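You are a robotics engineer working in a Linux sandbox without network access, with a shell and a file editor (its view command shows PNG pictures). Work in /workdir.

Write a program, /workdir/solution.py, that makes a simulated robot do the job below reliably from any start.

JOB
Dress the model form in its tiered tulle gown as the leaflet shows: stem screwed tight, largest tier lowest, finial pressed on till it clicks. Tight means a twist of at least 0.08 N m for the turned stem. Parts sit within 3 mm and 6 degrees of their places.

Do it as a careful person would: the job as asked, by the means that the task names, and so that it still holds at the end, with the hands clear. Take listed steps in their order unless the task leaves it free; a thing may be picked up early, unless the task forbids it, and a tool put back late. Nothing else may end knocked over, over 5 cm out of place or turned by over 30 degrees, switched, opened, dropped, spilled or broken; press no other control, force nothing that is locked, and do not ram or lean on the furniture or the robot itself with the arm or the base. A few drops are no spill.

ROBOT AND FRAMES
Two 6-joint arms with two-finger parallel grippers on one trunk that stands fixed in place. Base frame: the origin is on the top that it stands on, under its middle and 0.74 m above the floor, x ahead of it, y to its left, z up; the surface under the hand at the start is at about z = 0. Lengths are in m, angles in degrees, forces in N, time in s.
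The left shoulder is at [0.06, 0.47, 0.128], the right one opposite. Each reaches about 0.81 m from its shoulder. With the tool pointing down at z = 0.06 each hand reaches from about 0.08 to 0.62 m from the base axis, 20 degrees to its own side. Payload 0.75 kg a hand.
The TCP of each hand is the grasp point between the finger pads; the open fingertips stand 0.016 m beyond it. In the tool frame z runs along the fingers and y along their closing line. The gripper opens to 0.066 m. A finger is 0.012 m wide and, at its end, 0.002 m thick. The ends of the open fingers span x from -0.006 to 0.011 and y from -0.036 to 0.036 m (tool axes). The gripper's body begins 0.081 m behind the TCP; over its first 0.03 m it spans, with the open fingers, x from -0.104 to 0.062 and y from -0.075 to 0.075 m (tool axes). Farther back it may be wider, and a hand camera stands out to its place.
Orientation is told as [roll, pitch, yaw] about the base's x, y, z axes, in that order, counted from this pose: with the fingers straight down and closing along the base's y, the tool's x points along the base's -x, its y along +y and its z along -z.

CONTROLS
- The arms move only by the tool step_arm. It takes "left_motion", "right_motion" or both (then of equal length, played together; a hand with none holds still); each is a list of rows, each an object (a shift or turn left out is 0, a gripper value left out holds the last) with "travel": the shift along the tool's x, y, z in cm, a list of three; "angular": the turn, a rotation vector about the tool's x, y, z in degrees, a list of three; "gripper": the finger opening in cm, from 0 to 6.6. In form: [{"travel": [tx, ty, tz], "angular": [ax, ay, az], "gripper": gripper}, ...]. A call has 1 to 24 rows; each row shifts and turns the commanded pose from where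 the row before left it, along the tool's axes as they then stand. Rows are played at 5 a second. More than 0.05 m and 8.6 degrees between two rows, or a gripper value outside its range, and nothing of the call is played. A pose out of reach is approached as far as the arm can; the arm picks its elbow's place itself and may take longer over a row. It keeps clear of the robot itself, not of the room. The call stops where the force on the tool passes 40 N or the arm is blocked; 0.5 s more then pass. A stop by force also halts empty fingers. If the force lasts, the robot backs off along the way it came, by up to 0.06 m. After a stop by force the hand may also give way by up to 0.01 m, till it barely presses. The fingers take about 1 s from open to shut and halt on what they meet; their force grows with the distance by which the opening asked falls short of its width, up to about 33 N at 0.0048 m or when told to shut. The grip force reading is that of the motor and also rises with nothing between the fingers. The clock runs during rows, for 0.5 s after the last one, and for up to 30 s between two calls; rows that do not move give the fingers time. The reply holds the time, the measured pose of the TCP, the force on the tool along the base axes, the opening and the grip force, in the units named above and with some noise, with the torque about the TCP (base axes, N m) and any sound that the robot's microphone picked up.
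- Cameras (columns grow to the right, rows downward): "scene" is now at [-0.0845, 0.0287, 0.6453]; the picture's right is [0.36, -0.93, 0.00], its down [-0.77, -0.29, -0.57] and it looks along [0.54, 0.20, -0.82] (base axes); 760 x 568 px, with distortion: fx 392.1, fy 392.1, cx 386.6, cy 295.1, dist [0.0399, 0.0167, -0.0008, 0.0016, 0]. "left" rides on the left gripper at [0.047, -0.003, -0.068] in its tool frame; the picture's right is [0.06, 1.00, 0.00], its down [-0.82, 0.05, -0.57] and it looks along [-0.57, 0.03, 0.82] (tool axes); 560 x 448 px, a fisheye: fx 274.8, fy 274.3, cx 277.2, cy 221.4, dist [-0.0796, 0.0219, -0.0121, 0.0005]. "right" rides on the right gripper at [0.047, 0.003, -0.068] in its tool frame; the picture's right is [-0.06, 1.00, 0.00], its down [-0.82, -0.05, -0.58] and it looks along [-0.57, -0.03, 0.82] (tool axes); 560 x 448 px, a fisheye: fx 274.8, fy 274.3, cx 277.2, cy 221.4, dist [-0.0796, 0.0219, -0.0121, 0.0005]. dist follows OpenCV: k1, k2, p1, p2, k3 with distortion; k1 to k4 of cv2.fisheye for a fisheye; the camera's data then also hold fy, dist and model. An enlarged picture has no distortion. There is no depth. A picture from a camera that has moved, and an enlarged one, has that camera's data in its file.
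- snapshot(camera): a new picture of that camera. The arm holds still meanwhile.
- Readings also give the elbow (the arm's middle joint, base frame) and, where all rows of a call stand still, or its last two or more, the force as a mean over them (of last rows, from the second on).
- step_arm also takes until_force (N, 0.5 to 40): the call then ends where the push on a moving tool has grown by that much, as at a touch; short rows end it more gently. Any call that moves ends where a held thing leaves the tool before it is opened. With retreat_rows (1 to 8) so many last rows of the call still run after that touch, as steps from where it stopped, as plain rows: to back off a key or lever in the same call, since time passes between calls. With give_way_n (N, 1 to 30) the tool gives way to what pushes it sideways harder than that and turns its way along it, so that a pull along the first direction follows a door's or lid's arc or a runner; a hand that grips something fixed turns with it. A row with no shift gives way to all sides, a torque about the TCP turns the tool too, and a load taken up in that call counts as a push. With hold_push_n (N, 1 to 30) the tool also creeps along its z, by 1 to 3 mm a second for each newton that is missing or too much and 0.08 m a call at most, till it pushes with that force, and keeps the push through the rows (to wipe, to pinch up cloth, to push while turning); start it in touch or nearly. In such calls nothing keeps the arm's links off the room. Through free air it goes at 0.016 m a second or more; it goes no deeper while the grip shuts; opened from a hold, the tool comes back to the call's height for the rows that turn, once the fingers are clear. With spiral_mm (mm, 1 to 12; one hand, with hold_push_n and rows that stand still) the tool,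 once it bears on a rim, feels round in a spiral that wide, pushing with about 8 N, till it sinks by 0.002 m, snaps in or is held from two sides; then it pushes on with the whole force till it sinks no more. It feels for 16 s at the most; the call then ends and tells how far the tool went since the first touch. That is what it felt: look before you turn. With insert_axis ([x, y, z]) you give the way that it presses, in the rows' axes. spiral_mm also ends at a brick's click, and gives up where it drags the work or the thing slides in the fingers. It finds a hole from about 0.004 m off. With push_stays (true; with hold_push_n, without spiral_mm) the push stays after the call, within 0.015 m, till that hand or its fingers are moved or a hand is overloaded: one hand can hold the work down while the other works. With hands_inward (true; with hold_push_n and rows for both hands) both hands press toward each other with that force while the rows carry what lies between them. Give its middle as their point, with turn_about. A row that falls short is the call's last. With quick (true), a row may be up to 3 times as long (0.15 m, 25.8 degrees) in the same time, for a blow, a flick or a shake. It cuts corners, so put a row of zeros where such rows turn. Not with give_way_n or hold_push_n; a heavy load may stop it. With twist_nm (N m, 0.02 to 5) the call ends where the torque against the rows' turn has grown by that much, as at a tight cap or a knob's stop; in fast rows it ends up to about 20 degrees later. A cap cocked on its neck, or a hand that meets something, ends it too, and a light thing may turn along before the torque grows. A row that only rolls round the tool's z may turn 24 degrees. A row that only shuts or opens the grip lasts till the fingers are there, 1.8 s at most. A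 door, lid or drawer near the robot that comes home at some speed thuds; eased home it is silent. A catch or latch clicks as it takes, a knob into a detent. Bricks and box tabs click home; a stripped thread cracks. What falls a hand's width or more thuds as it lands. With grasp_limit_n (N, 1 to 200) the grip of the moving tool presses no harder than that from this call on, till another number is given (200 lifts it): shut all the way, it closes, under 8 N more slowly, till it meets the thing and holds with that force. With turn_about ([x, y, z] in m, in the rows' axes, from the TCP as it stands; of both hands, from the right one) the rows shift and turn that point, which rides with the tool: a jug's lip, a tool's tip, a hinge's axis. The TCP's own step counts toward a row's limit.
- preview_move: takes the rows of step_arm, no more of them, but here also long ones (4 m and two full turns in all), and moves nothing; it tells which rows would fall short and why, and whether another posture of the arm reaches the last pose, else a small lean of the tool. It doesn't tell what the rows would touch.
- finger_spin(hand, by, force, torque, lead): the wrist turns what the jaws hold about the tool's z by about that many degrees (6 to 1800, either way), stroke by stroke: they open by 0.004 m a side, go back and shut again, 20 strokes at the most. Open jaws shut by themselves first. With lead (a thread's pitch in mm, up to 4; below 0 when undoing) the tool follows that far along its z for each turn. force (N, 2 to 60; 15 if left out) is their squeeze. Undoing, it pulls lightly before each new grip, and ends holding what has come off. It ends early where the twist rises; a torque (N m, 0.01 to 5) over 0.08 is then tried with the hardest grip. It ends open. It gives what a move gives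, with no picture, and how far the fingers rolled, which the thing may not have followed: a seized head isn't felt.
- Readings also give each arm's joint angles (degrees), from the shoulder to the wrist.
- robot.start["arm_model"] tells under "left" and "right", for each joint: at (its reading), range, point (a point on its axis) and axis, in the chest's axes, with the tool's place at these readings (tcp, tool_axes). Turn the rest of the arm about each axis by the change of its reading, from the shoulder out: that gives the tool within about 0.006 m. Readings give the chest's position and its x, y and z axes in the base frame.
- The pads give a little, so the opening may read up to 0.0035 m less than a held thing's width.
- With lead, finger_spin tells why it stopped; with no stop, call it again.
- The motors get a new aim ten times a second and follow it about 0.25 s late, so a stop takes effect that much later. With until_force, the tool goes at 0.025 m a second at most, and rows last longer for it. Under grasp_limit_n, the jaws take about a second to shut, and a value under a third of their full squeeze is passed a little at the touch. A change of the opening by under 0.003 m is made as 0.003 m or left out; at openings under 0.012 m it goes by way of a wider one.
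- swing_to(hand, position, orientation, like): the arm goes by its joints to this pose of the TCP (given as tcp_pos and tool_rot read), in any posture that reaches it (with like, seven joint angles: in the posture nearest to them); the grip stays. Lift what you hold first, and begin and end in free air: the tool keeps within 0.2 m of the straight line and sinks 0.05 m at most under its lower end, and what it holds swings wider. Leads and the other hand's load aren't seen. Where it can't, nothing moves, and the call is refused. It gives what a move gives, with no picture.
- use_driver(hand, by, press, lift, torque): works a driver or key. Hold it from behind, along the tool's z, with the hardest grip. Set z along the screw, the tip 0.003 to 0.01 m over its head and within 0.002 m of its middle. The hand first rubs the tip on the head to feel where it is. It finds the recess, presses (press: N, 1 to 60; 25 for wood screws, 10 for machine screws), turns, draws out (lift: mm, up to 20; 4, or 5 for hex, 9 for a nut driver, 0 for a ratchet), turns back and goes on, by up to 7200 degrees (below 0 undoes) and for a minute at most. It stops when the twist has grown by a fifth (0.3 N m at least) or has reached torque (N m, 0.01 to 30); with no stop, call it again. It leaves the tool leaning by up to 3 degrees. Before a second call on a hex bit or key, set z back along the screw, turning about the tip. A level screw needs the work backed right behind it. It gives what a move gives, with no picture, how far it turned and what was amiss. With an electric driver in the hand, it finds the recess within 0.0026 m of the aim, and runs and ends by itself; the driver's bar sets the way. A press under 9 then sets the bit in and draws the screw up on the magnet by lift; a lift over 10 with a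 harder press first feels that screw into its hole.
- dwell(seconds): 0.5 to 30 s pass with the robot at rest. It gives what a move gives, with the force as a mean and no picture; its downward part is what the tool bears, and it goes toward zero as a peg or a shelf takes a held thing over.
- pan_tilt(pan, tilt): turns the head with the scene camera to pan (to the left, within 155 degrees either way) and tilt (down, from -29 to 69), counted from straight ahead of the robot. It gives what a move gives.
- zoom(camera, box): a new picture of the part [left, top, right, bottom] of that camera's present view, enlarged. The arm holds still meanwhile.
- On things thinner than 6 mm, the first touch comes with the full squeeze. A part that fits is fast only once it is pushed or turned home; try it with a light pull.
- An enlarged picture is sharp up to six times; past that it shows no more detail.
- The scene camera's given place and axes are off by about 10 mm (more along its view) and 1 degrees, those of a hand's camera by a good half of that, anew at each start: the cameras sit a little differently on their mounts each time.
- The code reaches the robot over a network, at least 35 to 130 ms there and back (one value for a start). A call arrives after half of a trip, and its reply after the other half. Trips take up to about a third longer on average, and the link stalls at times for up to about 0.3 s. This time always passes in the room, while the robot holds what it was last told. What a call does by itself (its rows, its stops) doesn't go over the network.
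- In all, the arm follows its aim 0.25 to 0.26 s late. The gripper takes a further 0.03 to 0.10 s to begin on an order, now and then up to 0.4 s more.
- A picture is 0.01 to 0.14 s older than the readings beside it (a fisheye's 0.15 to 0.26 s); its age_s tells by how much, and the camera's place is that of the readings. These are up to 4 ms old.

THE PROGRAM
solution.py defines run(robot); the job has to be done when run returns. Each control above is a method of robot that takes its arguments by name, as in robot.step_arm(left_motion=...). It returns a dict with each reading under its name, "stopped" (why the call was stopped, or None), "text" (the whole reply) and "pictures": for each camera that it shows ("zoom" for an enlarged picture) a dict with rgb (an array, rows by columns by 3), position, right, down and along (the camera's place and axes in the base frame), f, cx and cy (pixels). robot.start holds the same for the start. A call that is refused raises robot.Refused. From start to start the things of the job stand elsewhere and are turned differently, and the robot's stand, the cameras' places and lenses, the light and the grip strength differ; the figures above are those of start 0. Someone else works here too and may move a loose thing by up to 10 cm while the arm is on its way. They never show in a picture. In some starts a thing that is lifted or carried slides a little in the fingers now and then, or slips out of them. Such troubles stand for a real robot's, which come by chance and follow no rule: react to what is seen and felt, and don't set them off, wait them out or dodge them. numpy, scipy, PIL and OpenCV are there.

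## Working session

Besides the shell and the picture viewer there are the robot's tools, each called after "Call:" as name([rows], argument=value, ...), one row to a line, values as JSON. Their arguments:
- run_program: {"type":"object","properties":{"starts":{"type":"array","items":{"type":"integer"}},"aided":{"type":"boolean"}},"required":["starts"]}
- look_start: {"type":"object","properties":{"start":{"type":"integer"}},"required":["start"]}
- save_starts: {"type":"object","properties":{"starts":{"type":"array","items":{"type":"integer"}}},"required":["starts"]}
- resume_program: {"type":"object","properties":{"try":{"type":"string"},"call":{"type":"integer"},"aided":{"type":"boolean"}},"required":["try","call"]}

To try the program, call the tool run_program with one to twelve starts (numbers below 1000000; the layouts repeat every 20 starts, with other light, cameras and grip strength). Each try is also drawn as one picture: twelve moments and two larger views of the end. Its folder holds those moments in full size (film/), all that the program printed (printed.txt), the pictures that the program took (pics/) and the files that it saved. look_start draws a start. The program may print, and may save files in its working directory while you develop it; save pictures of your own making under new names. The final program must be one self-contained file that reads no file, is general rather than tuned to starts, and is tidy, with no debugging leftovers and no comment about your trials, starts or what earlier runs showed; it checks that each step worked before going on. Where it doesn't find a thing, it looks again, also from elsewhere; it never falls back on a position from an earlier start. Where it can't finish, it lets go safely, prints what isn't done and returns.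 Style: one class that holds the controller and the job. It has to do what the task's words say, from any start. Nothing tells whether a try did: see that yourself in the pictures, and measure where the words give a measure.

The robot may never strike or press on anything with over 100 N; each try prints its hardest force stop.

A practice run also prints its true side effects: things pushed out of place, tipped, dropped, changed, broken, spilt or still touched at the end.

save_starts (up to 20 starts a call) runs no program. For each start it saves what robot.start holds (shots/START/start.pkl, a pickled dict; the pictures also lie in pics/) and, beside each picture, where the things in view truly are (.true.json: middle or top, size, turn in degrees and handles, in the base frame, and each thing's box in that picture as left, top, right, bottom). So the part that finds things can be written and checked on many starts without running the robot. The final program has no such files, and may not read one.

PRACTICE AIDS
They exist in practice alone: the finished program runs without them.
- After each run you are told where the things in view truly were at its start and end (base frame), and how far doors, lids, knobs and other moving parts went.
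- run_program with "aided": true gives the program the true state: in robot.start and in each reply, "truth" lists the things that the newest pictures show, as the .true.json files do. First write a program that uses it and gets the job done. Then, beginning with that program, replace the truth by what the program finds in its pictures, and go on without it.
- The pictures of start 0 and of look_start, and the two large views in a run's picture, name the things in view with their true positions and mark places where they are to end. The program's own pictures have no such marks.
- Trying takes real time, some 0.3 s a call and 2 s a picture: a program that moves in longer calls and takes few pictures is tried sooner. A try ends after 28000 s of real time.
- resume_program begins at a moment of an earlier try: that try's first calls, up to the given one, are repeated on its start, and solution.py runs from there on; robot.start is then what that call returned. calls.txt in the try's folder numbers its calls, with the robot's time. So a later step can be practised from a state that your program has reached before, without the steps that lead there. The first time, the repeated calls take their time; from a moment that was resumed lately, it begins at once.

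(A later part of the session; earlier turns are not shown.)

```bash
cd /workdir; cat dev/src/b_geom.py dev/src/c_vision.py
```

```text
# ---------------------------------------------------------------------------------- geometry
def length(vectors):
    return np.linalg.norm(vectors, axis=-1)


def unit(vectors):
    return vectors / np.maximum(length(vectors)[..., None], 1e-15)


def spin(vectors):
    return Rotation.from_rotvec(vectors).as_matrix()


def euler(order, *angles):
    return Rotation.from_euler(order, np.stack(np.broadcast_arrays(*angles), -1)).as_matrix()


def apply(rotations, vectors):
    return np.einsum('...ij,...j->...i', rotations, vectors)


def undo(rotations, vectors):
    return np.einsum('...ji,...j->...i', rotations, vectors)


def angle_between(a, b):
    return np.arctan2(length(np.cross(a, b)), np.sum(a * b, -1))


def align(a, b):
    """The least rotation that turns direction a into b."""
    about = unit(np.cross(a, b) + np.cross(a, [1e-8, 2e-8, 3e-8]))
    return spin(about * angle_between(a, b)[..., None])


def tool_axes(heading, lean):
    """Fingers down with the camera facing along heading, then leant to point that way."""
    return euler('ZY', heading, -np.asarray(lean)) @ TOOL_DOWN


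def arm_chain(joints):
    """TCP, tool axes, wrist and elbow, told from the shoulder."""
    turn, lift, bend, twist, pitch, roll = np.moveaxis(joints, -1, 0)
    elbow = euler('ZY', turn, lift) @ UPPER_ARM
    forearm = euler('ZY', turn, lift + bend)
    wrist = elbow + FOREARM * forearm[..., 2]
    axes = forearm @ euler('ZYZ', twist, pitch, roll)
    return wrist + HAND * axes[..., 2], axes, wrist, elbow


def arm_joints(tcp, axes):
    """The inverse of arm_chain. Out of reach, the arm is stretched toward the pose."""
    wrist = tcp - HAND * axes[..., 2]
    upper, span = length(UPPER_ARM), length(wrist)
    kink = np.arctan2(UPPER_ARM[0], UPPER_ARM[2])
    at_shoulder = np.clip((upper ** 2 + span ** 2 - FOREARM ** 2) / (2 * upper * span), -1, 1)
    at_elbow = np.clip((upper ** 2 + FOREARM ** 2 - span ** 2) / (2 * upper * FOREARM), -1, 1)
    turn = np.arctan2(wrist[..., 1], wrist[..., 0])
    lift = np.arctan2(length(wrist[..., :2]), wrist[..., 2]) - np.arccos(at_shoulder) - kink
    bend = np.pi - np.arccos(at_elbow) + kink
    rest = np.swapaxes(euler('ZY', turn, lift + bend), -1, -2) @ axes
    return np.stack([turn, lift, bend, np.arctan2(rest[..., 1, 2], rest[..., 0, 2]),
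                     np.arccos(np.clip(rest[..., 2, 2], -1, 1)),
                     np.arctan2(rest[..., 2, 1], -rest[..., 2, 0])], -1)


def joint_room(joints):
    """The least angle by which a joint stays within its range; below 0 if one doesn't."""
    room = np.minimum(joints - JOINT_LOW, JOINT_HIGH - joints).min(-1)
    # With the long side of the gripper toward the forearm, the wrist folds less far.
    folded = np.where(abs(joints[..., 5]) > 90 * DEG, 110 * DEG - joints[..., 4], np.inf)
    return np.minimum(room, folded)


def posture_cost(joints):
    """How awkward postures are: a joint near its limit, or the wrist turned far."""
    cramped = np.maximum(1 - joint_room(joints) / (15 * DEG), 0)
    return 2 * cramped ** 2 + 0.15 * joints[..., 5] ** 2 + 0.3 * joints[..., 3] ** 2


def pose_steps(path):
    """The shifts and turns (degrees) along a path of joint angles, each in the tool's axes."""
    tcp, axes, _, _ = arm_chain(path)
    turns = Rotation.from_matrix(np.swapaxes(axes[:-1], 1, 2) @ axes[1:])
    return undo(axes[:-1], np.diff(tcp, axis=0)), turns.as_rotvec(degrees=True)


def hand_points(opening):
    """Points on the fingers, the camera and the body of a gripper, in tool axes."""
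    points = [(x, side * (opening / 2 + y), z) for side in (-1, 1)
              for z, half, thick in ((0.016, 0.005, 0.003), (-0.005, 0.01, 0.012),
                                     (-0.03, 0.014, 0.022), (-0.055, 0.018, 0.03))
              for x in (-half, half) for y in (0, thick)]
    points += [(x, y, -0.066) for x in (0.035, 0.056) for y in (-0.015, 0.015)]
    points += [(x, y, z) for x in np.linspace(-0.104, 0.062, 7)
               for y in np.linspace(-0.075, 0.075, 6) for z in (-0.081, -0.125)
               if z > -0.1 or abs(y) > 0.07 or not -0.1 < x < 0.06]
    points += [(x, y, -0.17) for x in (-0.04, 0.04) for y in (-0.04, 0.04)]
    return np.array(points)


def on_axis(shape, pivot, axis, height):
    """The point of a part's axis at a height (mm) over its bottom."""
    return pivot + axis * (height - shape.pivot) / 1000


def ring_points(shape, rings, axis, count):
    """Points on rings (radius, height) around a part's axis, told from its pivot."""
    around = np.arange(count) * 2 * np.pi / count
    points = [(r * np.cos(a), r * np.sin(a), z - shape.pivot) for r, z in rings for a in around]
    return np.array(points) @ align(UP, axis).T / 1000


def resting_height(shape, axis):
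    """The height of a part's pivot when it rests on the table."""
    return -ring_points(shape, shape.body, axis, 20)[:, 2].min()


def middle_of(shape, pivot, axis):
    return on_axis(shape, pivot, axis, np.mean(shape.body, 0)[1])


def hull_points(shape, pivot, axis):
    return pivot + ring_points(shape, [(shape.hull[0][0], 0)] + shape.hull, axis, 10)


def hull_cylinders(shape, pivot, axis):
    """Upright cylinders (x, y, radius, top) that enclose a part."""
    if axis[2] > 0.95:
        return [(*pivot[:2], r / 1000, on_axis(shape, pivot, UP, z)[2]) for r, z in shape.hull]
    levels = [(shape.hull[0][0], 0)] + shape.hull
    balls = [(on_axis(shape, pivot, axis, z), r / 1000) for r, z in levels]
    return [(*middle[:2], r, middle[2] + r) for middle, r in balls]


def gap(points, cylinders):
    """The distance of each point from the nearest cylinder; below 0 inside one."""
    x, y, radius, top = np.array(cylinders, 'f4').T
    points = points.astype('f4')[..., None]
    beside = np.hypot(points[..., 0, :] - x, points[..., 1, :] - y) - radius
    return np.maximum(beside, points[..., 2, :] - top).min(-1)


# ---------------------------------------------------------------------------------- outlines
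def camera_axes(picture):
    return np.array([picture['right'], picture['down'], picture['along']]).T


def lens_pixel(picture, point):
    """Where a point, given in the camera's axes, lies in a picture that isn't enlarged."""
    k = picture['dist']
    off = length(point[:2]) + 1e-9
    if picture['model'] == 'fisheye':
        t = np.arctan2(off, point[2])
        radius = t * (1 + k[0] * t ** 2 + k[1] * t ** 4 + k[2] * t ** 6 + k[3] * t ** 8)
    else:
        t = off / max(point[2], 1e-3)
        radius = t * (1 + k[0] * t ** 2 + k[1] * t ** 4)
    return point[:2] / off * radius * picture['f'] + [picture['cx'], picture['cy']]


def pixels(view, points):
    return points[..., :2] / points[..., 2:] * view.f + view.centre


def visible(shape, points, eye):
    """Which points of a turned part no band of its profile hides from the eye (part's axes)."""
    r, z = np.array([row[:2] for row in shape.profile], float).T
    rise = np.where(abs(np.diff(z)) < 1e-3, 1e-3, np.diff(z))
    slope = np.diff(r) / rise
    ray = unit(eye - points)
    radius, growth = r[:-1] + slope * (points[:, 2:] - z[:-1]), slope * ray[:, 2:]
    a = np.sum(ray[:, :2] ** 2, 1, keepdims=True) - growth ** 2
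    b = np.sum(points[:, :2] * ray[:, :2], 1, keepdims=True) - radius * growth
    c = np.sum(points[:, :2] ** 2, 1, keepdims=True) - radius ** 2
    square = b * b - a * c
    hidden = np.zeros(len(points), bool)
    for sign in (1, -1):
        far = (sign * np.sqrt(np.maximum(square, 0)) - b) / np.where(abs(a) < 1e-12, 1e-12, a)
        share = (points[:, 2:] + far * ray[:, 2:] - z[:-1]) / rise
        hidden |= ((square > 0) & (far > 0.4) & (share >= 0) & (share <= 1)).any(1)
    return ~hidden


def outline(shape, eye, step):
    """Rows (point, tangent, is a ring) along the lines that a part shows, in its own axes (mm)."""
    lines = []
    circles = [(r, z, 0) for r, z, marks in shape.profile if 'r' in marks]
    for r, z, ring in circles + [(r, z, 1) for r, z in shape.rings]:
        count = int(np.clip(2 * np.pi * r / step, 12, 90))
        a = (np.arange(count) + 0.5) * 2 * np.pi / count
        lines.append(np.broadcast_arrays(r * np.cos(a), r * np.sin(a), z,
                                         -np.sin(a), np.cos(a), 0, ring))
    for (r1, z1, marks), (r2, z2, _) in zip(shape.profile, shape.profile[1:]):
        if 's' not in marks or z1 == z2:
            continue
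        cos = (r1 + (r2 - r1) / (z2 - z1) * (eye[2] - z1)) / eye[0]
        if abs(cos) < 1:
            count = max(1, int(np.hypot(r2 - r1, z2 - z1) / step))
            share = (np.arange(count) + 0.5) / count
            r, z = r1 + (r2 - r1) * share, z1 + (z2 - z1) * share
            for sin in np.sqrt(1 - cos ** 2) * np.array([1, -1]):
                lines.append(np.broadcast_arrays(r * cos, r * sin, z, (r2 - r1) * cos,
                                                 (r2 - r1) * sin, z2 - z1, 0))
    rows = np.hstack(lines).T
    return rows[visible(shape, rows[:, :3], eye)]


def trace(view, shape, pivot, axis, spacing):
    """The outline in a view: points (camera's axes), pixels, normals and which are rings."""
    base = pivot - axis * shape.pivot / 1000
    across = unit(base @ axis * axis - base + 1e-9)
    axes = np.c_[across, np.cross(axis, across), axis]
    rows = outline(shape, -base @ axes * 1000, max(spacing * pivot[2] * 1000 / view.f, 0.6))
    points = base + rows[:, :3] @ axes.T / 1000
    at = pixels(view, points)
    along = unit(pixels(view, points + unit(rows[:, 3:6]) @ axes.T * 1e-5) - at)
    keep = (at > 3).all(1) & (at < view.size - 4).all(1) & (points[:, 2] > 0.01)
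    return points[keep], at[keep], (along[:, ::-1] * [1, -1])[keep], rows[keep, 6] > 0


def edges_across(view, at, normals, rings, reach, blur, line_width):
    """Offsets along each normal at which an edge (or a bright line) lies, and their strengths."""
    if blur not in view.blurred:
        view.blurred[blur] = cv2.GaussianBlur(view.tone, (0, 0), blur)
    step = blur / 1.5
    k, count = max(1, round(line_width / step)), int(reach / step)
    offsets = np.arange(-count - k, count + k + 1) * step
    tone = 0
    for aside in (-2, 0, 2):
        start = at + aside * normals[:, ::-1] * [-1, 1]
        spots = (start[:, None] + offsets[:, None] * normals[:, None]).astype('f4')
        tone = tone + cv2.remap(view.blurred[blur], spots, None, cv2.INTER_LINEAR,
                                borderMode=cv2.BORDER_REPLICATE) / 3
    end = len(offsets) - k
    edge = length(tone[:, k + 1:end + 1] - tone[:, k - 1:end - 1]) * 1.875
    grey = tone.mean(2)
    left, right = grey[:, k:-k] - grey[:, :-2 * k], grey[:, k:-k] - grey[:, 2 * k:]
    line = np.where(np.minimum(left, right) > 0, 0.85 * (left + right), 0)
    strength = np.where(rings[:, None], line, edge)
    a, b, c = strength[:, :-2], strength[:, 1:-1], strength[:, 2:]
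    peak = (b > a) & (b >= c) & (b > 0.035)
    exact = offsets[k + 1:-k - 1] + step * 0.5 * (a - c) / np.minimum(a - 2 * b + c, -1e-9)
    return np.where(peak, exact, 0), np.where(peak, b / (b + 0.15), 0)


def slide_outline(view, shape, pivot, axes, reach, scales=(1,)):
    """Slides outlines over a view; gives (score, pivot, axis) of the best places, best first."""
    shrink = min(1, pivot[2] / view.f / 0.0005)
    small = cv2.resize(view.tone, None, fx=shrink, fy=shrink, interpolation=cv2.INTER_AREA)
    small = cv2.GaussianBlur(small, (0, 0), 0.8)
    dx, dy = cv2.Sobel(small, cv2.CV_32F, 1, 0) / 8, cv2.Sobel(small, cv2.CV_32F, 0, 1) / 8
    xx, yy, xy = (dx * dx).sum(2), (dy * dy).sum(2), (dx * dy).sum(2)
    field = cv2.GaussianBlur(np.dstack([xx - yy, 2 * xy]) / (xx + yy + 4e-4)[..., None], (0, 0), 1)
    n = int(reach / pivot[2] * view.f * shrink) + 1
    field = np.pad(field, ((n, n + 1), (n, n + 1), (0, 0)))
    found = []
    for axis in axes:
        for scale in scales:
            _, at, normals, _ = trace(view, shape, pivot * scale, axis, 2 / shrink)
            if len(at) < 10:
                continue
            nx, ny = normals.T.astype('f4')
            cells = np.round((at + 0.5) * shrink - 0.5).astype(int)
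            score = sum(field[y:y + 2 * n + 1, x:x + 2 * n + 1] @ weight for (x, y), weight
                        in zip(cells, np.c_[nx * nx - ny * ny, 2 * nx * ny])) / len(at)
            for _ in range(2):
                y, x = np.unravel_index(score.argmax(), score.shape)
                shift = np.array([x - n, y - n, 0]) / shrink * pivot[2] / view.f
                found.append((score[y, x], (pivot + shift) * scale, axis))
                score[max(0, y - 4):y + 5, max(0, x - 4):x + 5] = -1
    return sorted(found, key=lambda place: -place[0])


def fit_outline(view, shape, pivot, axis, tilt_doubt):
    """Draws an outline onto the edges near it. Gives its pose in the camera's axes, how well the
    edges back it (power) and how firmly they fix it (information), or None."""
    first_pivot, first_axis = pivot, axis
    prior = np.repeat([0.01, tilt_doubt], 3) ** -2.0
    mm = view.f / pivot[2] / 1000
    widths = [mm * 0.7 ** k for k in range(12) if mm * 0.7 ** k > 0.7] + [0.7, 0.7]
    for width in widths:
        points, at, normals, rings = trace(view, shape, pivot, axis, 6)
        if len(points) < 12:
            return None
        offsets, strengths = edges_across(view, at, normals, rings, 3 * width + 2,
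                                          1 + (width > 4.5), max(0.7 * mm, 2))
        pull = np.c_[normals, -np.sum(normals * points[:, :2], 1) / points[:, 2]]
        pull *= view.f / points[:, 2:]
        slopes = np.c_[pull, np.cross(points - pivot, pull)]
        back = np.r_[first_pivot - pivot, np.cross(axis, first_axis)]
        step = np.zeros(6)
        for _ in range(3):
            votes = strengths * np.exp(-0.5 * ((offsets - (slopes @ step)[:, None]) / width) ** 2)
            total = votes.sum(1)
            weighted = slopes.T * total / (total + 0.1) / max(width, 1) ** 2 / 4
            information = weighted @ slopes
            aims = (votes * offsets).sum(1) / (total + 1e-9)
            step = np.linalg.solve(information + np.diag(prior), weighted @ aims + prior * back)
        pivot, axis = pivot + step[:3], spin(step[3:]) @ axis
    near = abs(offsets - (slopes @ step)[:, None]) < max(1, 0.12 * mm)
    return Record(pivot=pivot, axis=axis, power=(strengths * near).max(1).mean(),
                  information=information)


def best_fit(view, shape, pivot, axes, reach, tilt_doubt):
    """Seeks a part within reach of a place, with its axis near one of axes (camera's axes)."""
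    scales = (0.92, 1, 1.08) if reach > 0.012 and len(axes) == 1 else (1,)
    places = slide_outline(view, shape, pivot, axes, reach, scales)[:3 + len(axes) // 8]
    fits = [fit_outline(view, shape, at, axis, tilt_doubt) for _, at, axis in places]
    return max(filter(None, fits), key=lambda fit: fit.power, default=None)


def fit_weights(fit):
    """Two directions across the fitted axis, and the matrix that turns a miss of the pivot and
    a tilt about these directions into standard deviations."""
    across = align(UP, fit.axis)[:, :2]
    pick = np.block([[np.eye(3), np.zeros((3, 3))], [np.zeros((2, 3)), across.T]])
    spread = pick @ np.linalg.inv(fit.information + np.eye(6)) @ pick.T
    spread += np.diag([3e-4, 3e-4, 3e-4, 0.005, 0.005]) ** 2
    spread[:3, :3] += np.outer(fit.pivot, fit.pivot) * 0.004 ** 2
    return across, np.linalg.cholesky(np.linalg.inv(spread)).T
```

```bash
cd /workdir; cat dev/src/d_colour.py dev/src/e_ctrl.py
```

```text
# ---------------------------------------------------------------------------------- colours
def colour_shares(view):
    """For each of the colours, a map of how surely the pixels of a view have it."""
    tone = cv2.GaussianBlur(view.tone, (0, 0), 0.8)
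    wooden = tone[tone[..., 0] - tone[..., 2] > 0.22]
    tone -= np.median(wooden, 0) if len(wooden) else 0
    red, green, blue = np.moveaxis(tone, 2, 0)
    looks = np.dstack([tone.mean(2), red - green, blue - green])
    near = {name: np.exp(-0.5 * length((looks - middle) / spread) ** 2).astype('f4')
            for name, (middle, spread) in COLOURS.items()}
    total = sum(near.values()) + 0.02
    return {name: share / total for name, share in near.items()}


def likeness(view, shape, pivots, axis):
    """For each pivot, by how much a part's silhouette holds more of the part's colours than the
    band around it does."""
    colour = sum(view.colours[name] for name in shape.colours)
    ways = euler('ZY', np.arange(20) * 18 * DEG, 0)[:, :2, 0].astype('f4')
    pivots = (np.atleast_2d(pivots) - view.place) @ view.axes
    body = pivots[:, None] + ring_points(shape, shape.body, axis, 20) @ view.axes
    body = pixels(view, body).astype('f4')
    rim = np.take_along_axis(body, (ways @ body.swapaxes(1, 2)).argmax(2)[..., None], 1)
    middle, margin = rim.mean(1, keepdims=True), ways * view.f / pivots[:, 2, None, None]
    inside = np.hstack([middle + share * (rim - middle) for share in (0.45, 0.72, 0.92)])
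    outside = np.hstack([rim + 0.002 * margin, rim + 0.006 * margin])
    held, spilt = (cv2.remap(colour, spots.astype('f4'), None, cv2.INTER_LINEAR).mean(1)
                   for spots in (inside, outside))
    return np.where(((outside > 0) & (outside < view.size)).all((1, 2)), held - spilt, 0)


def resting_axes(shape):
    """The directions that a part's axis can have on the table."""
    headings = np.arange(16) * 22.5 * DEG
    return np.vstack([euler('ZY', headings if tilt else [0], tilt * DEG)[..., 2]
                      for tilt in shape.tilts])


def likely_places(view, shape):
    """Rows (likeness, pivot, axis) of where a view suggests that a part rests."""
    radius = int(shape.hull[0][0] / 1000 * view.f * -view.axes[2, 2] / view.place[2]) + 1
    colour = sum(view.colours[name] for name in shape.colours)
    blob = cv2.blur(colour, (2 * radius, 2 * radius)) - cv2.blur(colour, (4 * radius, 4 * radius))
    step = max(2, radius // 8)
    spots = np.argwhere(blob[::step, ::step] > 0.1)[:, ::-1] * step
    rays = np.c_[(spots - view.centre) / view.f, np.ones(len(spots))] @ view.axes.T
    rays = rays[rays[:, 2] < -0.3]
    rows = [np.zeros((0, 7))]
    for axis in resting_axes(shape):
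        offset = middle_of(shape, np.zeros(3), axis)
        drop = resting_height(shape, axis) + offset[2] - view.place[2]
        pivots = view.place + rays * drop / rays[:, 2:] - offset
        pivots = pivots[(abs(pivots - TABLE_MIDDLE)[:, :2] < TABLE_REACH).all(1)][:30000]
        if len(pivots):
            score = likeness(view, shape, pivots, axis)
            rows.append(np.c_[score, pivots, np.tile(axis, (len(pivots), 1))][score > 0.15])
    return np.vstack(rows)


class Dresser:
    """The controller of both arms and the job that it does."""

    def __init__(self, robot):
        self.robot = robot
        self.arms = {side: Record(side=side, sag=np.zeros(6), load=None, calibrated=False,
                                  adrift=False) for side in SHOULDER}
        self.clicked = False
        self.read(robot.start)
        self.lenses = dict(robot.start['pictures'])
        for side, arm in self.arms.items():
            arm.aim = arm.joints
            tcp, axes, _, _ = arm_chain(arm.joints)
            arm.camera_place = undo(axes, self.lenses[side]['position'] - SHOULDER[side] - tcp)
            arm.camera_axes = axes.T @ camera_axes(self.lenses[side])
        self.errors = {camera: np.zeros(18) for camera in DOUBT}
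        self.sightings, self.marks, self.tower, self.area = [], [], [], None
        self.parts = {name: Record(name=name, shape=shape, pivot=TABLE_MIDDLE, axis=UP, lost=True,
                                   mark=None, fit=None) for name, shape in SHAPES.items()}

    # ------------------------------------------------------------------------------ readings
    def read(self, reply):
        for side, arm in self.arms.items():
            axes = euler('xyz', *np.radians(reply[side + '_tool_rot'])) @ TOOL_DOWN
            arm.joints = arm_joints(reply[side + '_tcp_pos'] - SHOULDER[side], axes)
            arm.width = reply[side + '_grip_width']
        sounds = reply.get('text', '').partition('heard:')[2]
        self.clicked |= 'snap' in sounds or 'click' in sounds
        return reply

    def tool_pose(self, side, joints=None, errors=None):
        """Where a tool truly is at these readings, or now."""
        joints = self.arms[side].joints if joints is None else joints
        errors = self.errors[side] if errors is None else errors
        tcp, axes, _, _ = arm_chain(joints + errors[:6])
        tilt = spin(errors[9:12])
        return SHOULDER[side] + errors[6:9] + apply(tilt, tcp), tilt @ axes

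    def joints_for(self, side, tcp, axes):
        """The readings at which a tool truly has this pose."""
        errors = self.errors[side]
        tilt = spin(errors[9:12])
        from_shoulder = undo(tilt, tcp - SHOULDER[side] - errors[6:9])
        return arm_joints(from_shoulder, tilt.T @ axes) - errors[:6]

    def camera_reading(self, camera, picture):
        """Six numbers that tell where the robot takes a camera to be."""
        place, axes = np.array(picture['position']), camera_axes(picture)
        if camera == 'scene':
            return np.r_[place, Rotation.from_matrix(axes).as_rotvec()]
        arm = self.arms[camera]
        tool = axes @ arm.camera_axes.T
        return arm_joints(place - tool @ arm.camera_place - SHOULDER[camera], tool)

    def camera_pose(self, camera, reading=None, errors=None):
        """Where a camera truly is at a reading, or now."""
        errors = self.errors[camera] if errors is None else errors
        if camera == 'scene':
            if reading is None:
                reading = self.camera_reading(camera, self.lenses[camera])
            place, axes = reading[..., :3], spin(reading[..., 3:])
        else:
            arm = self.arms[camera]
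            tcp, tool = self.tool_pose(camera, reading, errors)
            place, axes = tcp + tool @ arm.camera_place, tool @ arm.camera_axes
        return place + axes @ errors[12:15], axes @ spin(errors[15:])

    # ------------------------------------------------------------------------------ calibration
    def misfit(self, camera, seen, errors, marks):
        """By how many standard deviations a camera's sightings miss their upright landmarks."""
        place, axes = self.camera_pose(camera, seen.reading, errors)
        miss = undo(axes, marks - place) - seen.pivot
        tilt = undo(seen.across, np.cross(seen.axis, axes[:, 2]))
        return apply(seen.weights, np.c_[miss, tilt])

    def calibrate(self):
        """Finds the robot's errors and the landmarks' places that best explain all sightings."""
        first_mark = 18 * len(DOUBT)
        doubt = np.concatenate([DOUBT[camera] * DOUBT_UNITS + 1e-7 for camera in DOUBT]
                               + [[1, 1, mark.doubt] for mark in self.marks])
        state = np.concatenate(list(self.errors.values()) + [mark.place for mark in self.marks])
        expected = np.r_[np.zeros(first_mark), state[first_mark:]]
        expected[first_mark + 2::3] = [mark.height for mark in self.marks]
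        groups = []
        for index, camera in enumerate(DOUBT):
            fits = [vars(fit) for fit in self.sightings if fit.camera == camera]
            if fits:
                keys = ('reading', 'pivot', 'axis', 'across', 'weights', 'mark')
                seen = Record(**{key: np.array([fit[key] for fit in fits]) for key in keys})
                own = np.tile(18 * index + np.arange(18), (len(fits), 1))
                columns = np.c_[own, first_mark + 3 * seen.mark[:, None] + [0, 1, 2]]
                groups.append((camera, seen, columns))
        for tolerance in (1e5, 1e3, 100, 15, 15):
            normal, pull = np.diag(doubt ** -2.0), (expected - state) / doubt ** 2
            for camera, seen, columns in groups:
                nudged = state[columns] + np.vstack([np.zeros(21), 1e-6 * np.eye(21)])[:, None]
                misses = np.array([self.misfit(camera, seen, x[0, :18], x[:, 18:]) for x in nudged])
                slopes = np.moveaxis(misses[1:] - misses[0], 0, 1) / 1e-6
                trust = 1 / (1 + np.sum(misses[0] ** 2, 1) / tolerance)
                for at, slope, miss, weight in zip(columns, slopes, misses[0], trust):
                    normal[np.ix_(at, at)] += weight * slope @ slope.T
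                    pull[at] -= weight * slope @ miss
            state = state + np.linalg.solve(normal, pull)
        self.errors = dict(zip(DOUBT, state[:first_mark].reshape(-1, 18)))
        for mark, place in zip(self.marks, state[first_mark:].reshape(-1, 3)):
            mark.place = place
        for part in self.parts.values():
            if part.mark is not None:
                part.pivot, part.axis = self.marks[part.mark].place, UP
            elif part.fit is not None:
                part.pivot, part.axis = self.resting_pose(part, part.fit)

    def seen_pose(self, fit):
        """The pivot and axis of a fitted outline in the base frame."""
        place, axes = self.camera_pose(fit.camera, fit.reading)
        return place + axes @ fit.pivot, axes @ fit.axis

    def level(self, part, axis):
        """The height that a part's pivot has on the form or, if it isn't there, on the table."""
        return self.home(part)[2] if part in self.tower else resting_height(part.shape, axis)

    def resting_pose(self, part, fit):
        """The same as seen_pose, but the head camera takes the distance from the part's level."""
        pivot, axis = self.seen_pose(fit)
        if fit.camera != 'scene':
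            return pivot, axis
        axis = UP if axis[2] > np.cos(15 * DEG) else axis
        eye, _ = self.camera_pose(fit.camera, fit.reading)
        return eye + (pivot - eye) * (eye[2] - self.level(part, axis)) / (eye[2] - pivot[2]), axis

    def note(self, part, fit):
        """Takes over where a part was seen. One that stands upright also serves as a landmark."""
        pivot, axis = self.resting_pose(part, fit)
        height = self.level(part, UP)
        standing = axis[2] > np.cos(15 * DEG)
        if all(arm.calibrated for arm in self.arms.values()):
            standing &= abs(pivot[2] - height) < 0.005
            if length(pivot - part.pivot) > 0.004:
                part.mark = None
        if part.lost or not standing:
            part.mark = None
        part.fit, part.lost = fit, False
        if standing:
            if part.mark is None:
                part.mark = len(self.marks)
                doubt = 0.0005 if part in self.tower[1:] else 0.0002
                self.marks.append(Record(place=pivot, height=height, doubt=doubt))
            fit.mark = part.mark
            fit.across, fit.weights = fit_weights(fit)
            self.sightings.append(fit)
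        self.calibrate()

    # ------------------------------------------------------------------------------ looking
    def view(self, camera, point, radius):
        """An enlarged picture of a ball, or None if that camera doesn't see it."""
        place, axes = self.camera_pose(camera)
        lens, local = self.lenses[camera], undo(axes, point - place)
        size = np.array(lens['rgb'].shape[1::-1])
        middle = lens_pixel(lens, local)
        if local[2] < 0.03 or (middle < 15).any() or (middle > size - 15).any():
            return None
        across = align(UP, unit(local))[:, :2].T * radius
        half = np.max([abs(lens_pixel(lens, local + way) - middle) for way in across], 0)
        half = size * np.clip((half / size).max(), 1 / 12, 0.49)
        middle = np.clip(middle, half, size - half)
        box = np.r_[middle - half, middle + half].astype(int).tolist()
        picture = self.robot.zoom(camera=camera, box=box)['pictures']['zoom']
        rgb, reading = picture['rgb'], self.camera_reading(camera, picture)
        place, axes = self.camera_pose(camera, reading)
        return Record(camera=camera, reading=reading, place=place, axes=axes, f=picture['f'],
                      centre=np.array([picture['cx'], picture['cy']]), rgb=rgb, blurred={},
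                      size=np.array(rgb.shape[1::-1]), tone=np.log(rgb.astype('f4') + 25))

    def fit_in(self, view, shape, pivot, axes, reach, tilt_doubt):
        """Seeks a part in a view, within reach of a place and with its axis near one of axes."""
        fit = best_fit(view, shape, (pivot - view.place) @ view.axes,
                       np.atleast_2d(axes) @ view.axes, reach, tilt_doubt)
        if fit:
            fit.camera, fit.reading = view.camera, view.reading
        return fit

    def sight(self, camera, shape, pivot, axis, reach=0.008, tilt_doubt=0.05):
        """Measures a part that should be near a pose. None if it isn't there."""
        for search in [reach] + [0.005] * (reach > 0.025):
            view = self.view(camera, pivot, shape.ball / 1000 + search)
            fit = view and self.fit_in(view, shape, pivot, axis, search, tilt_doubt)
            if not fit or fit.power < 0.27:
                return None
            pivot, axis = self.seen_pose(fit)
        return fit if fit.power > 0.33 else None

    # ------------------------------------------------------------------------------ room
    def obstacles(self, but=()):
        """Cylinders around the robot's body and the parts that stand about."""
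        held = [arm.load.part for arm in self.arms.values() if arm.load]
        cylinders = list(BODY)
        for part in self.parts.values():
            if not part.lost and part not in [*held, *but]:
                cylinders += hull_cylinders(part.shape, part.pivot, part.axis)
        return cylinders

    def outside(self, points):
        """How far points lie outside the area that the parts covered at first."""
        sides = self.area.equations
        return (points[..., :2] @ sides[:, :2].T + sides[:, 2]).max(-1)

    def clearance(self, side, joints, points, cylinders):
        """For each posture, how near the arm and these points (tool axes) come to anything.
        Outside the parts' area low things may stand, and behind it tall ones."""
        tcp, axes = self.tool_pose(side, joints)
        _, _, wrist, elbow = arm_chain(joints)
        hand = tcp[:, None] + np.einsum('nij,pj->npi', axes, points)
        links = [elbow * share for share in (0.5, 0.75)]
        links += [elbow + (wrist - elbow) * share for share in np.linspace(0, 1, 7)]
        links = SHOULDER[side] + np.stack(links, 1)
        x, z = hand[..., 0], hand[..., 2]
        room = [gap(hand, cylinders), np.where(points[:, 2] < -0.02, z, z + 0.02)]
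        if self.area:
            room += [np.maximum(0.04 - self.outside(hand), z - 0.055),
                     np.maximum(self.area.max_bound[0] + 0.025 + 0.2 * z - x, z - 0.3)]
        return np.minimum(np.min(room, (0, 2)), gap(links, cylinders).min(1) - 0.04)

    # ------------------------------------------------------------------------------ moving
    def play(self, arm, path, grip=None, rest=0, pace=1.0, **options):
        """Commands a path of joint angles. Gives the last reply; a stop raises a Setback."""
        knots = np.array([arm.aim, *path])
        fine = np.vstack([np.linspace(a, b, 8, endpoint=False) for a, b in zip(knots, knots[1:])]
                         + [knots[-1:]])
        shifts, turns = pose_steps(fine)
        effort = np.r_[0, np.cumsum(np.maximum(length(shifts) / 0.035, length(turns) / 7.5))]
        stops = np.linspace(0, effort[-1], int(effort[-1] / pace) + 2)
        aims = np.stack([np.interp(stops, effort, joint) for joint in fine.T], 1)
        rows = [{'travel': (100 * shift).tolist(), 'angular': turn.tolist()}
                for shift, turn in zip(*pose_steps(aims))] + [{'travel': [0, 0, 0]}] * rest
        if grip is not None:
            rows[0]['gripper'] = 100 * grip
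        for first in range(0, len(rows), 24):
            motion = {arm.side + '_motion': rows[first:first + 24]}
            reply = self.read(self.robot.step_arm(**motion, **options))
            if reply['stopped'] or 'out of reach' in reply['text']:
                arm.aim, arm.adrift = arm.joints, True
                raise Setback(f"the {arm.side} arm stopped: {reply['stopped'] or 'out of reach'}")
        arm.aim = aims[-1]
        return reply

    @staticmethod
    def friction(joints):
        """By how much each joint trails its command when it moves back and when it moves on."""
        tcp, _, wrist, elbow = arm_chain(joints)
        outward = np.array([np.cos(joints[0]), np.sin(joints[0]), 0])
        load = (0.68 * elbow + 0.65 * wrist + 0.32 * tcp) @ outward
        return (np.array([-0.18, -0.1 - 3.2 * load, -0.35, -0.15, -0.22, -0.18]) * DEG,
                np.array([0.18, 0.45, 0.35, 0.15, 0.22, 0.18]) * DEG)

    def follow(self, arm, path, **options):
        """Moves along a path of joint angles, commanding as far ahead as friction asks for."""
        lag, before, aims = arm.aim - arm.joints - arm.sag, arm.joints, []
        for last, goal in zip([before, *path], path):
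            lag = np.clip(lag + LEAD * (goal - last), *self.friction(goal))
            aims.append(goal + arm.sag + lag)
        reply = self.play(arm, aims, **options)
        back, on = self.friction(arm.joints)
        way = path[-1] - (path[-2] if len(path) > 1 else before)
        moved = (abs(arm.joints - before) > 0.15 * DEG) & (abs(way) > 0.1 * DEG)
        lag = arm.aim - arm.joints
        arm.sag = np.where(moved, lag - np.where(way > 0, on, back),
                           np.clip(arm.sag, lag - on, lag - back))
        return reply

    def line(self, arm, tcp, axes):
        """Joint angles along the straight way to a pose."""
        start, start_axes = self.tool_pose(arm.side)
        share = np.linspace(0, 1, int(length(tcp - start) / 0.02) + 2)[1:, None]
        turns = spin(share * Rotation.from_matrix(axes @ start_axes.T).as_rotvec())
        path = self.joints_for(arm.side, start + share * (tcp - start), turns @ start_axes)
        if joint_room(path).min() < -4 * DEG:
            raise Setback(f'the {arm.side} arm does not reach')
        return path

    def settle(self, arm, tcp, axes, within=0.0006, point=np.zeros(3), tries=7):
        """Brings the tool to a pose, till a point of it (tool axes) is that near to its place."""
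        for _ in range(tries):
            now, now_axes = self.tool_pose(arm.side)
            if length((now + now_axes @ point - tcp - axes @ point) * [1, 1, 0.7]) < within:
                break
            self.follow(arm, self.line(arm, tcp, axes), rest=1)

    def shift(self, arm, way, **options):
        tcp, axes = self.tool_pose(arm.side)
        return self.follow(arm, self.line(arm, tcp + way, axes), **options)

    def rise(self, side, joints, level):
        """Joint angles straight up to a level; where the arm runs out, up from the shoulder."""
        tcp, axes = self.tool_pose(side, joints)
        path, straight = [joints], True
        for height in np.arange(0.02, level - tcp[2] + 0.015, 0.02):
            goal = self.joints_for(side, tcp + height * UP, axes)
            straight = straight and joint_room(goal) > -2 * DEG
            path.append(goal if straight else path[-1] - [0, 0.045, 0, 0, 0, 0])

    def travel(self, arm, goal, **options):
        """Goes to a posture: up as far as needed, across, and down."""
        points = hand_points(max(arm.width, options.get('grip', 0)))
        if arm.load:
            load = arm.load
            points = np.vstack([points, hull_points(load.part.shape, load.pivot, load.axis)])
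        cylinders, best = self.obstacles(), None
        wanted = 0.03 if arm.calibrated else 0.06
        for level in np.arange(0.04, 0.47, 0.03):
            up, down = self.rise(arm.side, arm.joints, level), self.rise(arm.side, goal, level)
            count = int(abs(down[-1] - up[-1]).max() / (5 * DEG)) + 8
            across = np.linspace(up[-1], down[-1], count)
            gaps = [self.clearance(arm.side, leg, points, cylinders) for leg in (up, across, down)]
            score = min(gaps[1].min(), *(leg.min() + max(wanted - leg[0], 0) for leg in gaps[::2]))
            if best is None or score > best[0] + 0.002:
                best = score, [*up[1:], *down[::-1]]
            if score > wanted - 0.003:
                break
        if best[0] < 0.005:
            raise Setback(f'the {arm.side} arm finds no free way')
        self.follow(arm, best[1], rest=2, **options)

    def realign(self, arm):
        """Commands the pose that an arm has, so that its command is known again."""
        tcp, axes, _, _ = arm_chain(arm.joints + arm.sag)
        turn = Rotation.from_matrix(axes @ TOOL_DOWN).as_euler('xyz', degrees=True)
        like = np.degrees(np.insert(arm.joints, 2, 0))
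        arm.aim = arm.joints + arm.sag
        self.read(self.robot.swing_to(hand=arm.side, position=(SHOULDER[arm.side] + tcp).tolist(),
                                      orientation=turn.tolist(), like=like.tolist()))
        arm.adrift = False

    def park(self, arm):
        if abs(arm.joints - PARKED[arm.side]).max() > 4 * DEG:
            self.travel(arm, PARKED[arm.side])

    def park_both(self):
        for arm in sorted(self.arms.values(), key=lambda arm: -length(arm.joints - PARKED[arm.side])):
            self.park(arm)

    def use(self, side):
        """Clears the way for one arm."""
        self.park(self.arms['right' if side == 'left' else 'left'])
        return self.arms[side]

    def viewpoints(self, arm, point, distance):
        """Postures with room to spare from which a hand's camera looks at a point."""
        heading, lean = np.meshgrid(np.arange(24) * 15 * DEG, np.array([-15, 0, 15, 30]) * DEG)
        axes = tool_axes(heading.ravel(), lean.ravel())
        tcp = point - distance * unit(axes[..., 2] - 0.2 * axes[..., 0])
        joints = self.joints_for(arm.side, tcp, axes)
        joints = joints[joint_room(joints) > 8 * DEG]
        if len(joints) == 0:
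            return joints
        room = self.clearance(arm.side, joints, hand_points(WIDE_OPEN), self.obstacles())
        return joints[room > (0.025 if arm.calibrated else 0.05)]

    def in_open_view(self, side, point):
        """Whether a point lies in the half of a hand's picture that the fingers leave free."""
        place, axes = self.camera_pose(side)
        local = undo(axes, point - place)
        return local[1] < -0.05 * local[2] and abs(local[0]) < local[2] < 0.35

    def calibrate_arm(self, arm):
        """Looks at the big parts from postures as different as can be."""
        marks = [part for part in self.parts.values()
                 if part.shape.hull[0][0] > 50 and part.mark is not None and not part.lost]
        options = [(part, joints) for part in marks if part.name != 'foot'
                   for joints in self.viewpoints(arm, part.pivot, 0.1)
                   if abs(joints[5]) < 110 * DEG and abs(joints[3]) < 60 * DEG]
        postures, seen, weights = [], {}, np.array([1.5, 1, 1, 1, 1.5, 0.5])
        for _ in range(10):
            if not options or len(postures) == 6:
                break
            choices = np.array([joints for _, joints in options])
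            merit = -posture_cost(choices)
            if postures:
                merit = length((choices[:, None] - postures) * weights).min(1)
            part, joints = options[merit.argmax()]
            self.travel(arm, joints, grip=WIDE_OPEN)
            near = [other for other in marks if other is part
                    or self.in_open_view(arm.side, other.pivot)]
            for other in sorted(near, key=lambda other: length(other.pivot - part.pivot))[:3]:
                reach = (0.06, 0.045, 0.03, 0.02)[min(len(postures), 3)]
                fit = self.sight(arm.side, other.shape, other.pivot, UP, reach, 0.1)
                if fit:
                    self.note(other, fit)
                    seen[other.name] = other
                if other is part and fit:
                    postures.append(joints)
                elif other is part:
                    options = [option for option in options if option[0] is not part]
        self.park(arm)
        for part in seen.values():
            if not self.sight('scene', part.shape, part.pivot, UP, 0.004):
                self.sightings = [fit for fit in self.sightings
                                  if fit.camera != arm.side or fit.mark != part.mark]
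        self.calibrate()
        arm.calibrated = True
```

```bash
cd /workdir; cat dev/src/f_find.py; cat dev/tiles.py dev/t8.py dev/core.py
```

```text
    # ------------------------------------------------------------------------------ finding
    def survey(self, camera, points, radius):
        """Wide views round these points, with their colours told apart."""
        views = list(filter(None, (self.view(camera, point, radius) for point in points)))
        for view in views:
            view.colours = colour_shares(view)
        return views

    def hidden(self, eye, point, but=()):
        """Whether a point lies in or, seen from the eye, behind something."""
        ray = point + np.linspace(0, 0.6, 40)[:, None] * (eye - point)
        return gap(ray, self.obstacles(but)).min() < -0.003

    def guesses(self, views, part):
        """Places at which both the colours and the outline of a part show in the views."""
        shape, guesses = part.shape, []
        places = [likely_places(view, shape) for view in views]
        rows = np.vstack([np.c_[found, np.full(len(found), k)] for k, found in enumerate(places)])
        for _ in range(30):
            if len(rows) == 0 or len(guesses) == 6 + 2 * len(shape.tilts):
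                break
            best = rows[rows[:, 0].argmax()]
            pivot, axis, view = best[1:4], best[4:7], views[int(best[7])]
            alike = length(rows[:, 1:4] - pivot) < 0.004 + shape.hull[0][0] / 1500
            rows = rows[~alike | (rows[:, 4:7] @ axis < 0.95)]
            if self.hidden(view.place, middle_of(shape, pivot, axis)):
                continue
            fit = self.fit_in(view, shape, pivot, axis, 0.012, 0.03 if axis[2] > 0.99 else 0.2)
            if fit:
                pivot, axis = self.resting_pose(part, fit)
                guesses.append(Record(part=part, fit=fit, middle=middle_of(shape, pivot, axis),
                                      likeness=likeness(view, shape, pivot, axis)[0]))
        return [guess for guess in guesses if guess.fit.power > 0.36 and guess.likeness > 0.22]

    def identify(self, views, parts):
        """Shares out the things in the views among these parts, and looks at each closely."""
        guesses = [guess for part in parts for guess in self.guesses(views, part)] if views else []
        things, scores, chosen = [], np.zeros((len(parts), len(guesses))), {}
        for guess in guesses:
            near = [k for k, thing in enumerate(things) if length(guess.middle - thing) < 0.035]
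            if not near:
                things.append(guess.middle)
            cell = parts.index(guess.part), near[0] if near else len(things) - 1
            score = guess.likeness * guess.fit.power ** 2
            if score > scores[cell]:
                scores[cell], chosen[cell] = score, guess
        for cell in zip(*linear_sum_assignment(scores, maximize=True)):
            if cell in chosen:
                part, fit = chosen[cell].part, chosen[cell].fit
                fit = self.sight(fit.camera, part.shape, *self.resting_pose(part, fit), 0.004)
                if fit:
                    self.note(part, fit)

    def lost_parts(self):
        return [part for part in self.parts.values() if part.lost]

    def search_by_head(self):
        if self.lost_parts():
            self.park_both()
            tiles = [np.array([x, y, 0.03]) for x in (0.15, 0.4) for y in (-0.1, 0.18, 0.46)]
            self.identify(self.survey('scene', tiles, 0.2), self.lost_parts())

    def look_from(self, point, distance, variant=0):
        """Takes a hand's camera to an easy viewpoint of a point. Gives its arm, or None."""
        options = []
        for arm in self.arms.values():
            joints = self.viewpoints(arm, point, distance)
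            if len(joints):
                costs = posture_cost(joints) + 0.1 * length(joints - arm.joints)
                eyes, _ = self.camera_pose(arm.side, joints)
                options += [(cost, arm.side, posture) for cost, posture, eye
                            in zip(costs, joints, eyes) if not self.hidden(eye, point + 0.02 * UP)]
        if not options:
            return None
        options.sort(key=lambda option: option[0])
        _, side, posture = options[7 * variant % len(options)]
        self.travel(self.use(side), posture, grip=WIDE_OPEN)
        return self.arms[side]

    def search_by_hand(self, part):
        """Looks for a part where it was, then where the head can't see, then all over."""
        eye, _ = self.camera_pose('scene')
        grid = np.mgrid[0.08:0.53:0.04, -0.24:0.63:0.04, 0.02:1].reshape(3, -1).T
        grid = grid[gap(grid, self.obstacles()) > 0.015]
        urgency = np.array([self.hidden(eye, spot) for spot in grid]) - length(grid - part.pivot)
        spot = part.pivot * [1, 1, 0] + 0.02 * UP
        while part.lost and len(grid):
            arm = self.look_from(spot, 0.16)
            if arm:
                self.identify(self.survey(arm.side, [spot], 0.14), self.lost_parts())
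            unseen = length(grid - spot) > (0.085 if arm else 0.01)
            grid, urgency = grid[unseen], urgency[unseen]
            spot = grid[urgency.argmax()] if len(grid) else None
        if part.lost:
            raise Setback(f'the {part.shape.label} is nowhere to be seen')

    def check_table(self):
        """Looks whether the loose parts are where they were, and seeks those that aren't."""
        self.park_both()
        view, = self.survey('scene', [TABLE_MIDDLE], 0.42)
        for part in self.parts.values():
            shape, pivot, axis = part.shape, part.pivot, part.axis
            if (not part.lost and part not in self.tower
                    and not self.hidden(view.place, middle_of(shape, pivot, axis), [part])
                    and likeness(view, shape, pivot, axis)[0] < 0.45):
                part.lost = not self.sight('scene', shape, pivot, axis, 0.004)
        self.search_by_head()

    def look_on_form(self, part):
        """Seeks a part at its place on the form with a hand's camera."""
        for variant in range(2):
            arm = self.look_from(self.home(part) + 0.01 * UP, 0.07, variant)
            for shape in [WORN[part.name]] + [part.shape] * (part.name in FLAT):
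                fit = arm and self.sight(arm.side, shape, self.home(part), UP, 0.02, 0.2)
                if fit and fit.power > 0.36:
                    return fit
        return None

    def check_form(self):
        """Measures the top of the form afresh. A part that is gone from there counts as lost."""
        while self.tower:
            top = self.tower[-1]
            fit = (self.sight('scene', WORN[top.name], top.pivot, UP, 0.008)
                   or self.look_on_form(top))
            if fit:
                self.note(top, fit)
                return
            self.tower.pop().lost = True

import pickle,glob,sys
sys.path.insert(0,'/workdir/dev')
from core import *
import vis
def load(run):
    L=pickle.load(open(run+'/log.pkl','rb')); V=[]
    for e in L[1:7]:
        p=e['pic']; v=mkview(dict(rgb=p['rgb'],f=p['f'],centre=[p['cx'],p['cy']],camera='scene')); v.place=np.array(p['position']); v.axes=camera_axes(p); V.append(v)
    T={}
    for e in L:
        for t in e['truth']:
            if t['name'] in vis.NAMES: T[vis.NAMES[t['name']]]=t
    return V,T
RUNS=[r for r in sorted(glob.glob('/workdir/runs/01[01]_start*')) if glob.glob(r+'/log.pkl')]
from tiles import *
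import time
class Off(Dresser):
    def __init__(s,V):
        s.arms={k:Record(side=k,load=None,calibrated=False) for k in SHOULDER}; s.errors={c:np.zeros(18) for c in DOUBT}
        s.sightings,s.marks,s.tower,s.area=[],[],[],None; s.all={}
        s.parts={n:Record(name=n,shape=sh,pivot=TABLE_MIDDLE,axis=UP,lost=True,mark=None,fit=None) for n,sh in SHAPES.items()}
        for v in V: v.reading=np.r_[v.place,Rotation.from_matrix(v.axes).as_rotvec()]; v.colours=colour_shares(v)
        s.V=V
    def view(s,c,p,r): return min(s.V,key=lambda v:abs(pixels(v,undo(v.axes,p-v.place))/v.size-.5).max())
    def guesses(s,views,part):
        g=super().guesses(views,part); s.all[part.name]=g; return g
for run in RUNS[int(sys.argv[1]):int(sys.argv[2])]:
    V,T=load(run)
    if len(V)<6: continue
    t0=time.process_time(); D=Off(V); D.identify(V,D.lost_parts()); line=[]
    tp={n:np.array(t['centre']) for n,t in T.items()}
    for n,p in D.parts.items():
        G=D.all[n]; good=[g for g in G if length((g.middle-tp[n])[:2])<0.04]; bad=[g for g in G if length((g.middle-tp[n])[:2])>=0.04]
        sc=lambda g:g.likeness*g.fit.power**2
        f=lambda L:'%02.0f,%02.0f'%(100*max(L,key=sc).likeness,100*max(L,key=sc).fit.power) if L else '-'
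        ok=not p.lost and length((middle_of(p.shape,p.pivot,p.axis)-tp[n])[:2])<0.04 and abs(np.degrees(angle_between(p.axis,UP))-T[n]['tilt'])<15
        if ok and n=='stem': ok=p.axis@vis.true_pose(T[n])[1]>.9
        line.append(f"{n[:2]}{'' if ok else '!LOST' if p.lost else '!WRONG'} {f(good)}{'/'+f(bad) if bad else ''}")
    print(run[-2:],f'{time.process_time()-t0:.0f}s',' '.join(line),flush=True)
import glob
exec(''.join(open(_f).read() for _f in sorted(glob.glob('/workdir/dev/src/[a-y]_*.py'))))
np.set_printoptions(precision=3, suppress=True, linewidth=200)
def mkview(d):
    return Record(camera=d.get('camera'), f=d['f'], centre=np.array(d['centre']), size=np.array(d['rgb'].shape[1::-1]), rgb=d['rgb'], blurred={}, tone=np.log(d['rgb'].astype('f4') + 25))
def drawfit(view, shape, pivot, axis, z=1, im=None):
    if im is None: im = cv2.resize((255 * (view.rgb / 255.) ** 0.7).astype('u1'), None, fx=z, fy=z, interpolation=cv2.INTER_CUBIC)
    for u in trace(view, shape, pivot, axis, 8)[1]: cv2.circle(im, tuple((((u + .5) * z - .5) * 16).round().astype(int).tolist()), 14, (0, 255, 0), -1, cv2.LINE_AA, 4)
    return im
```

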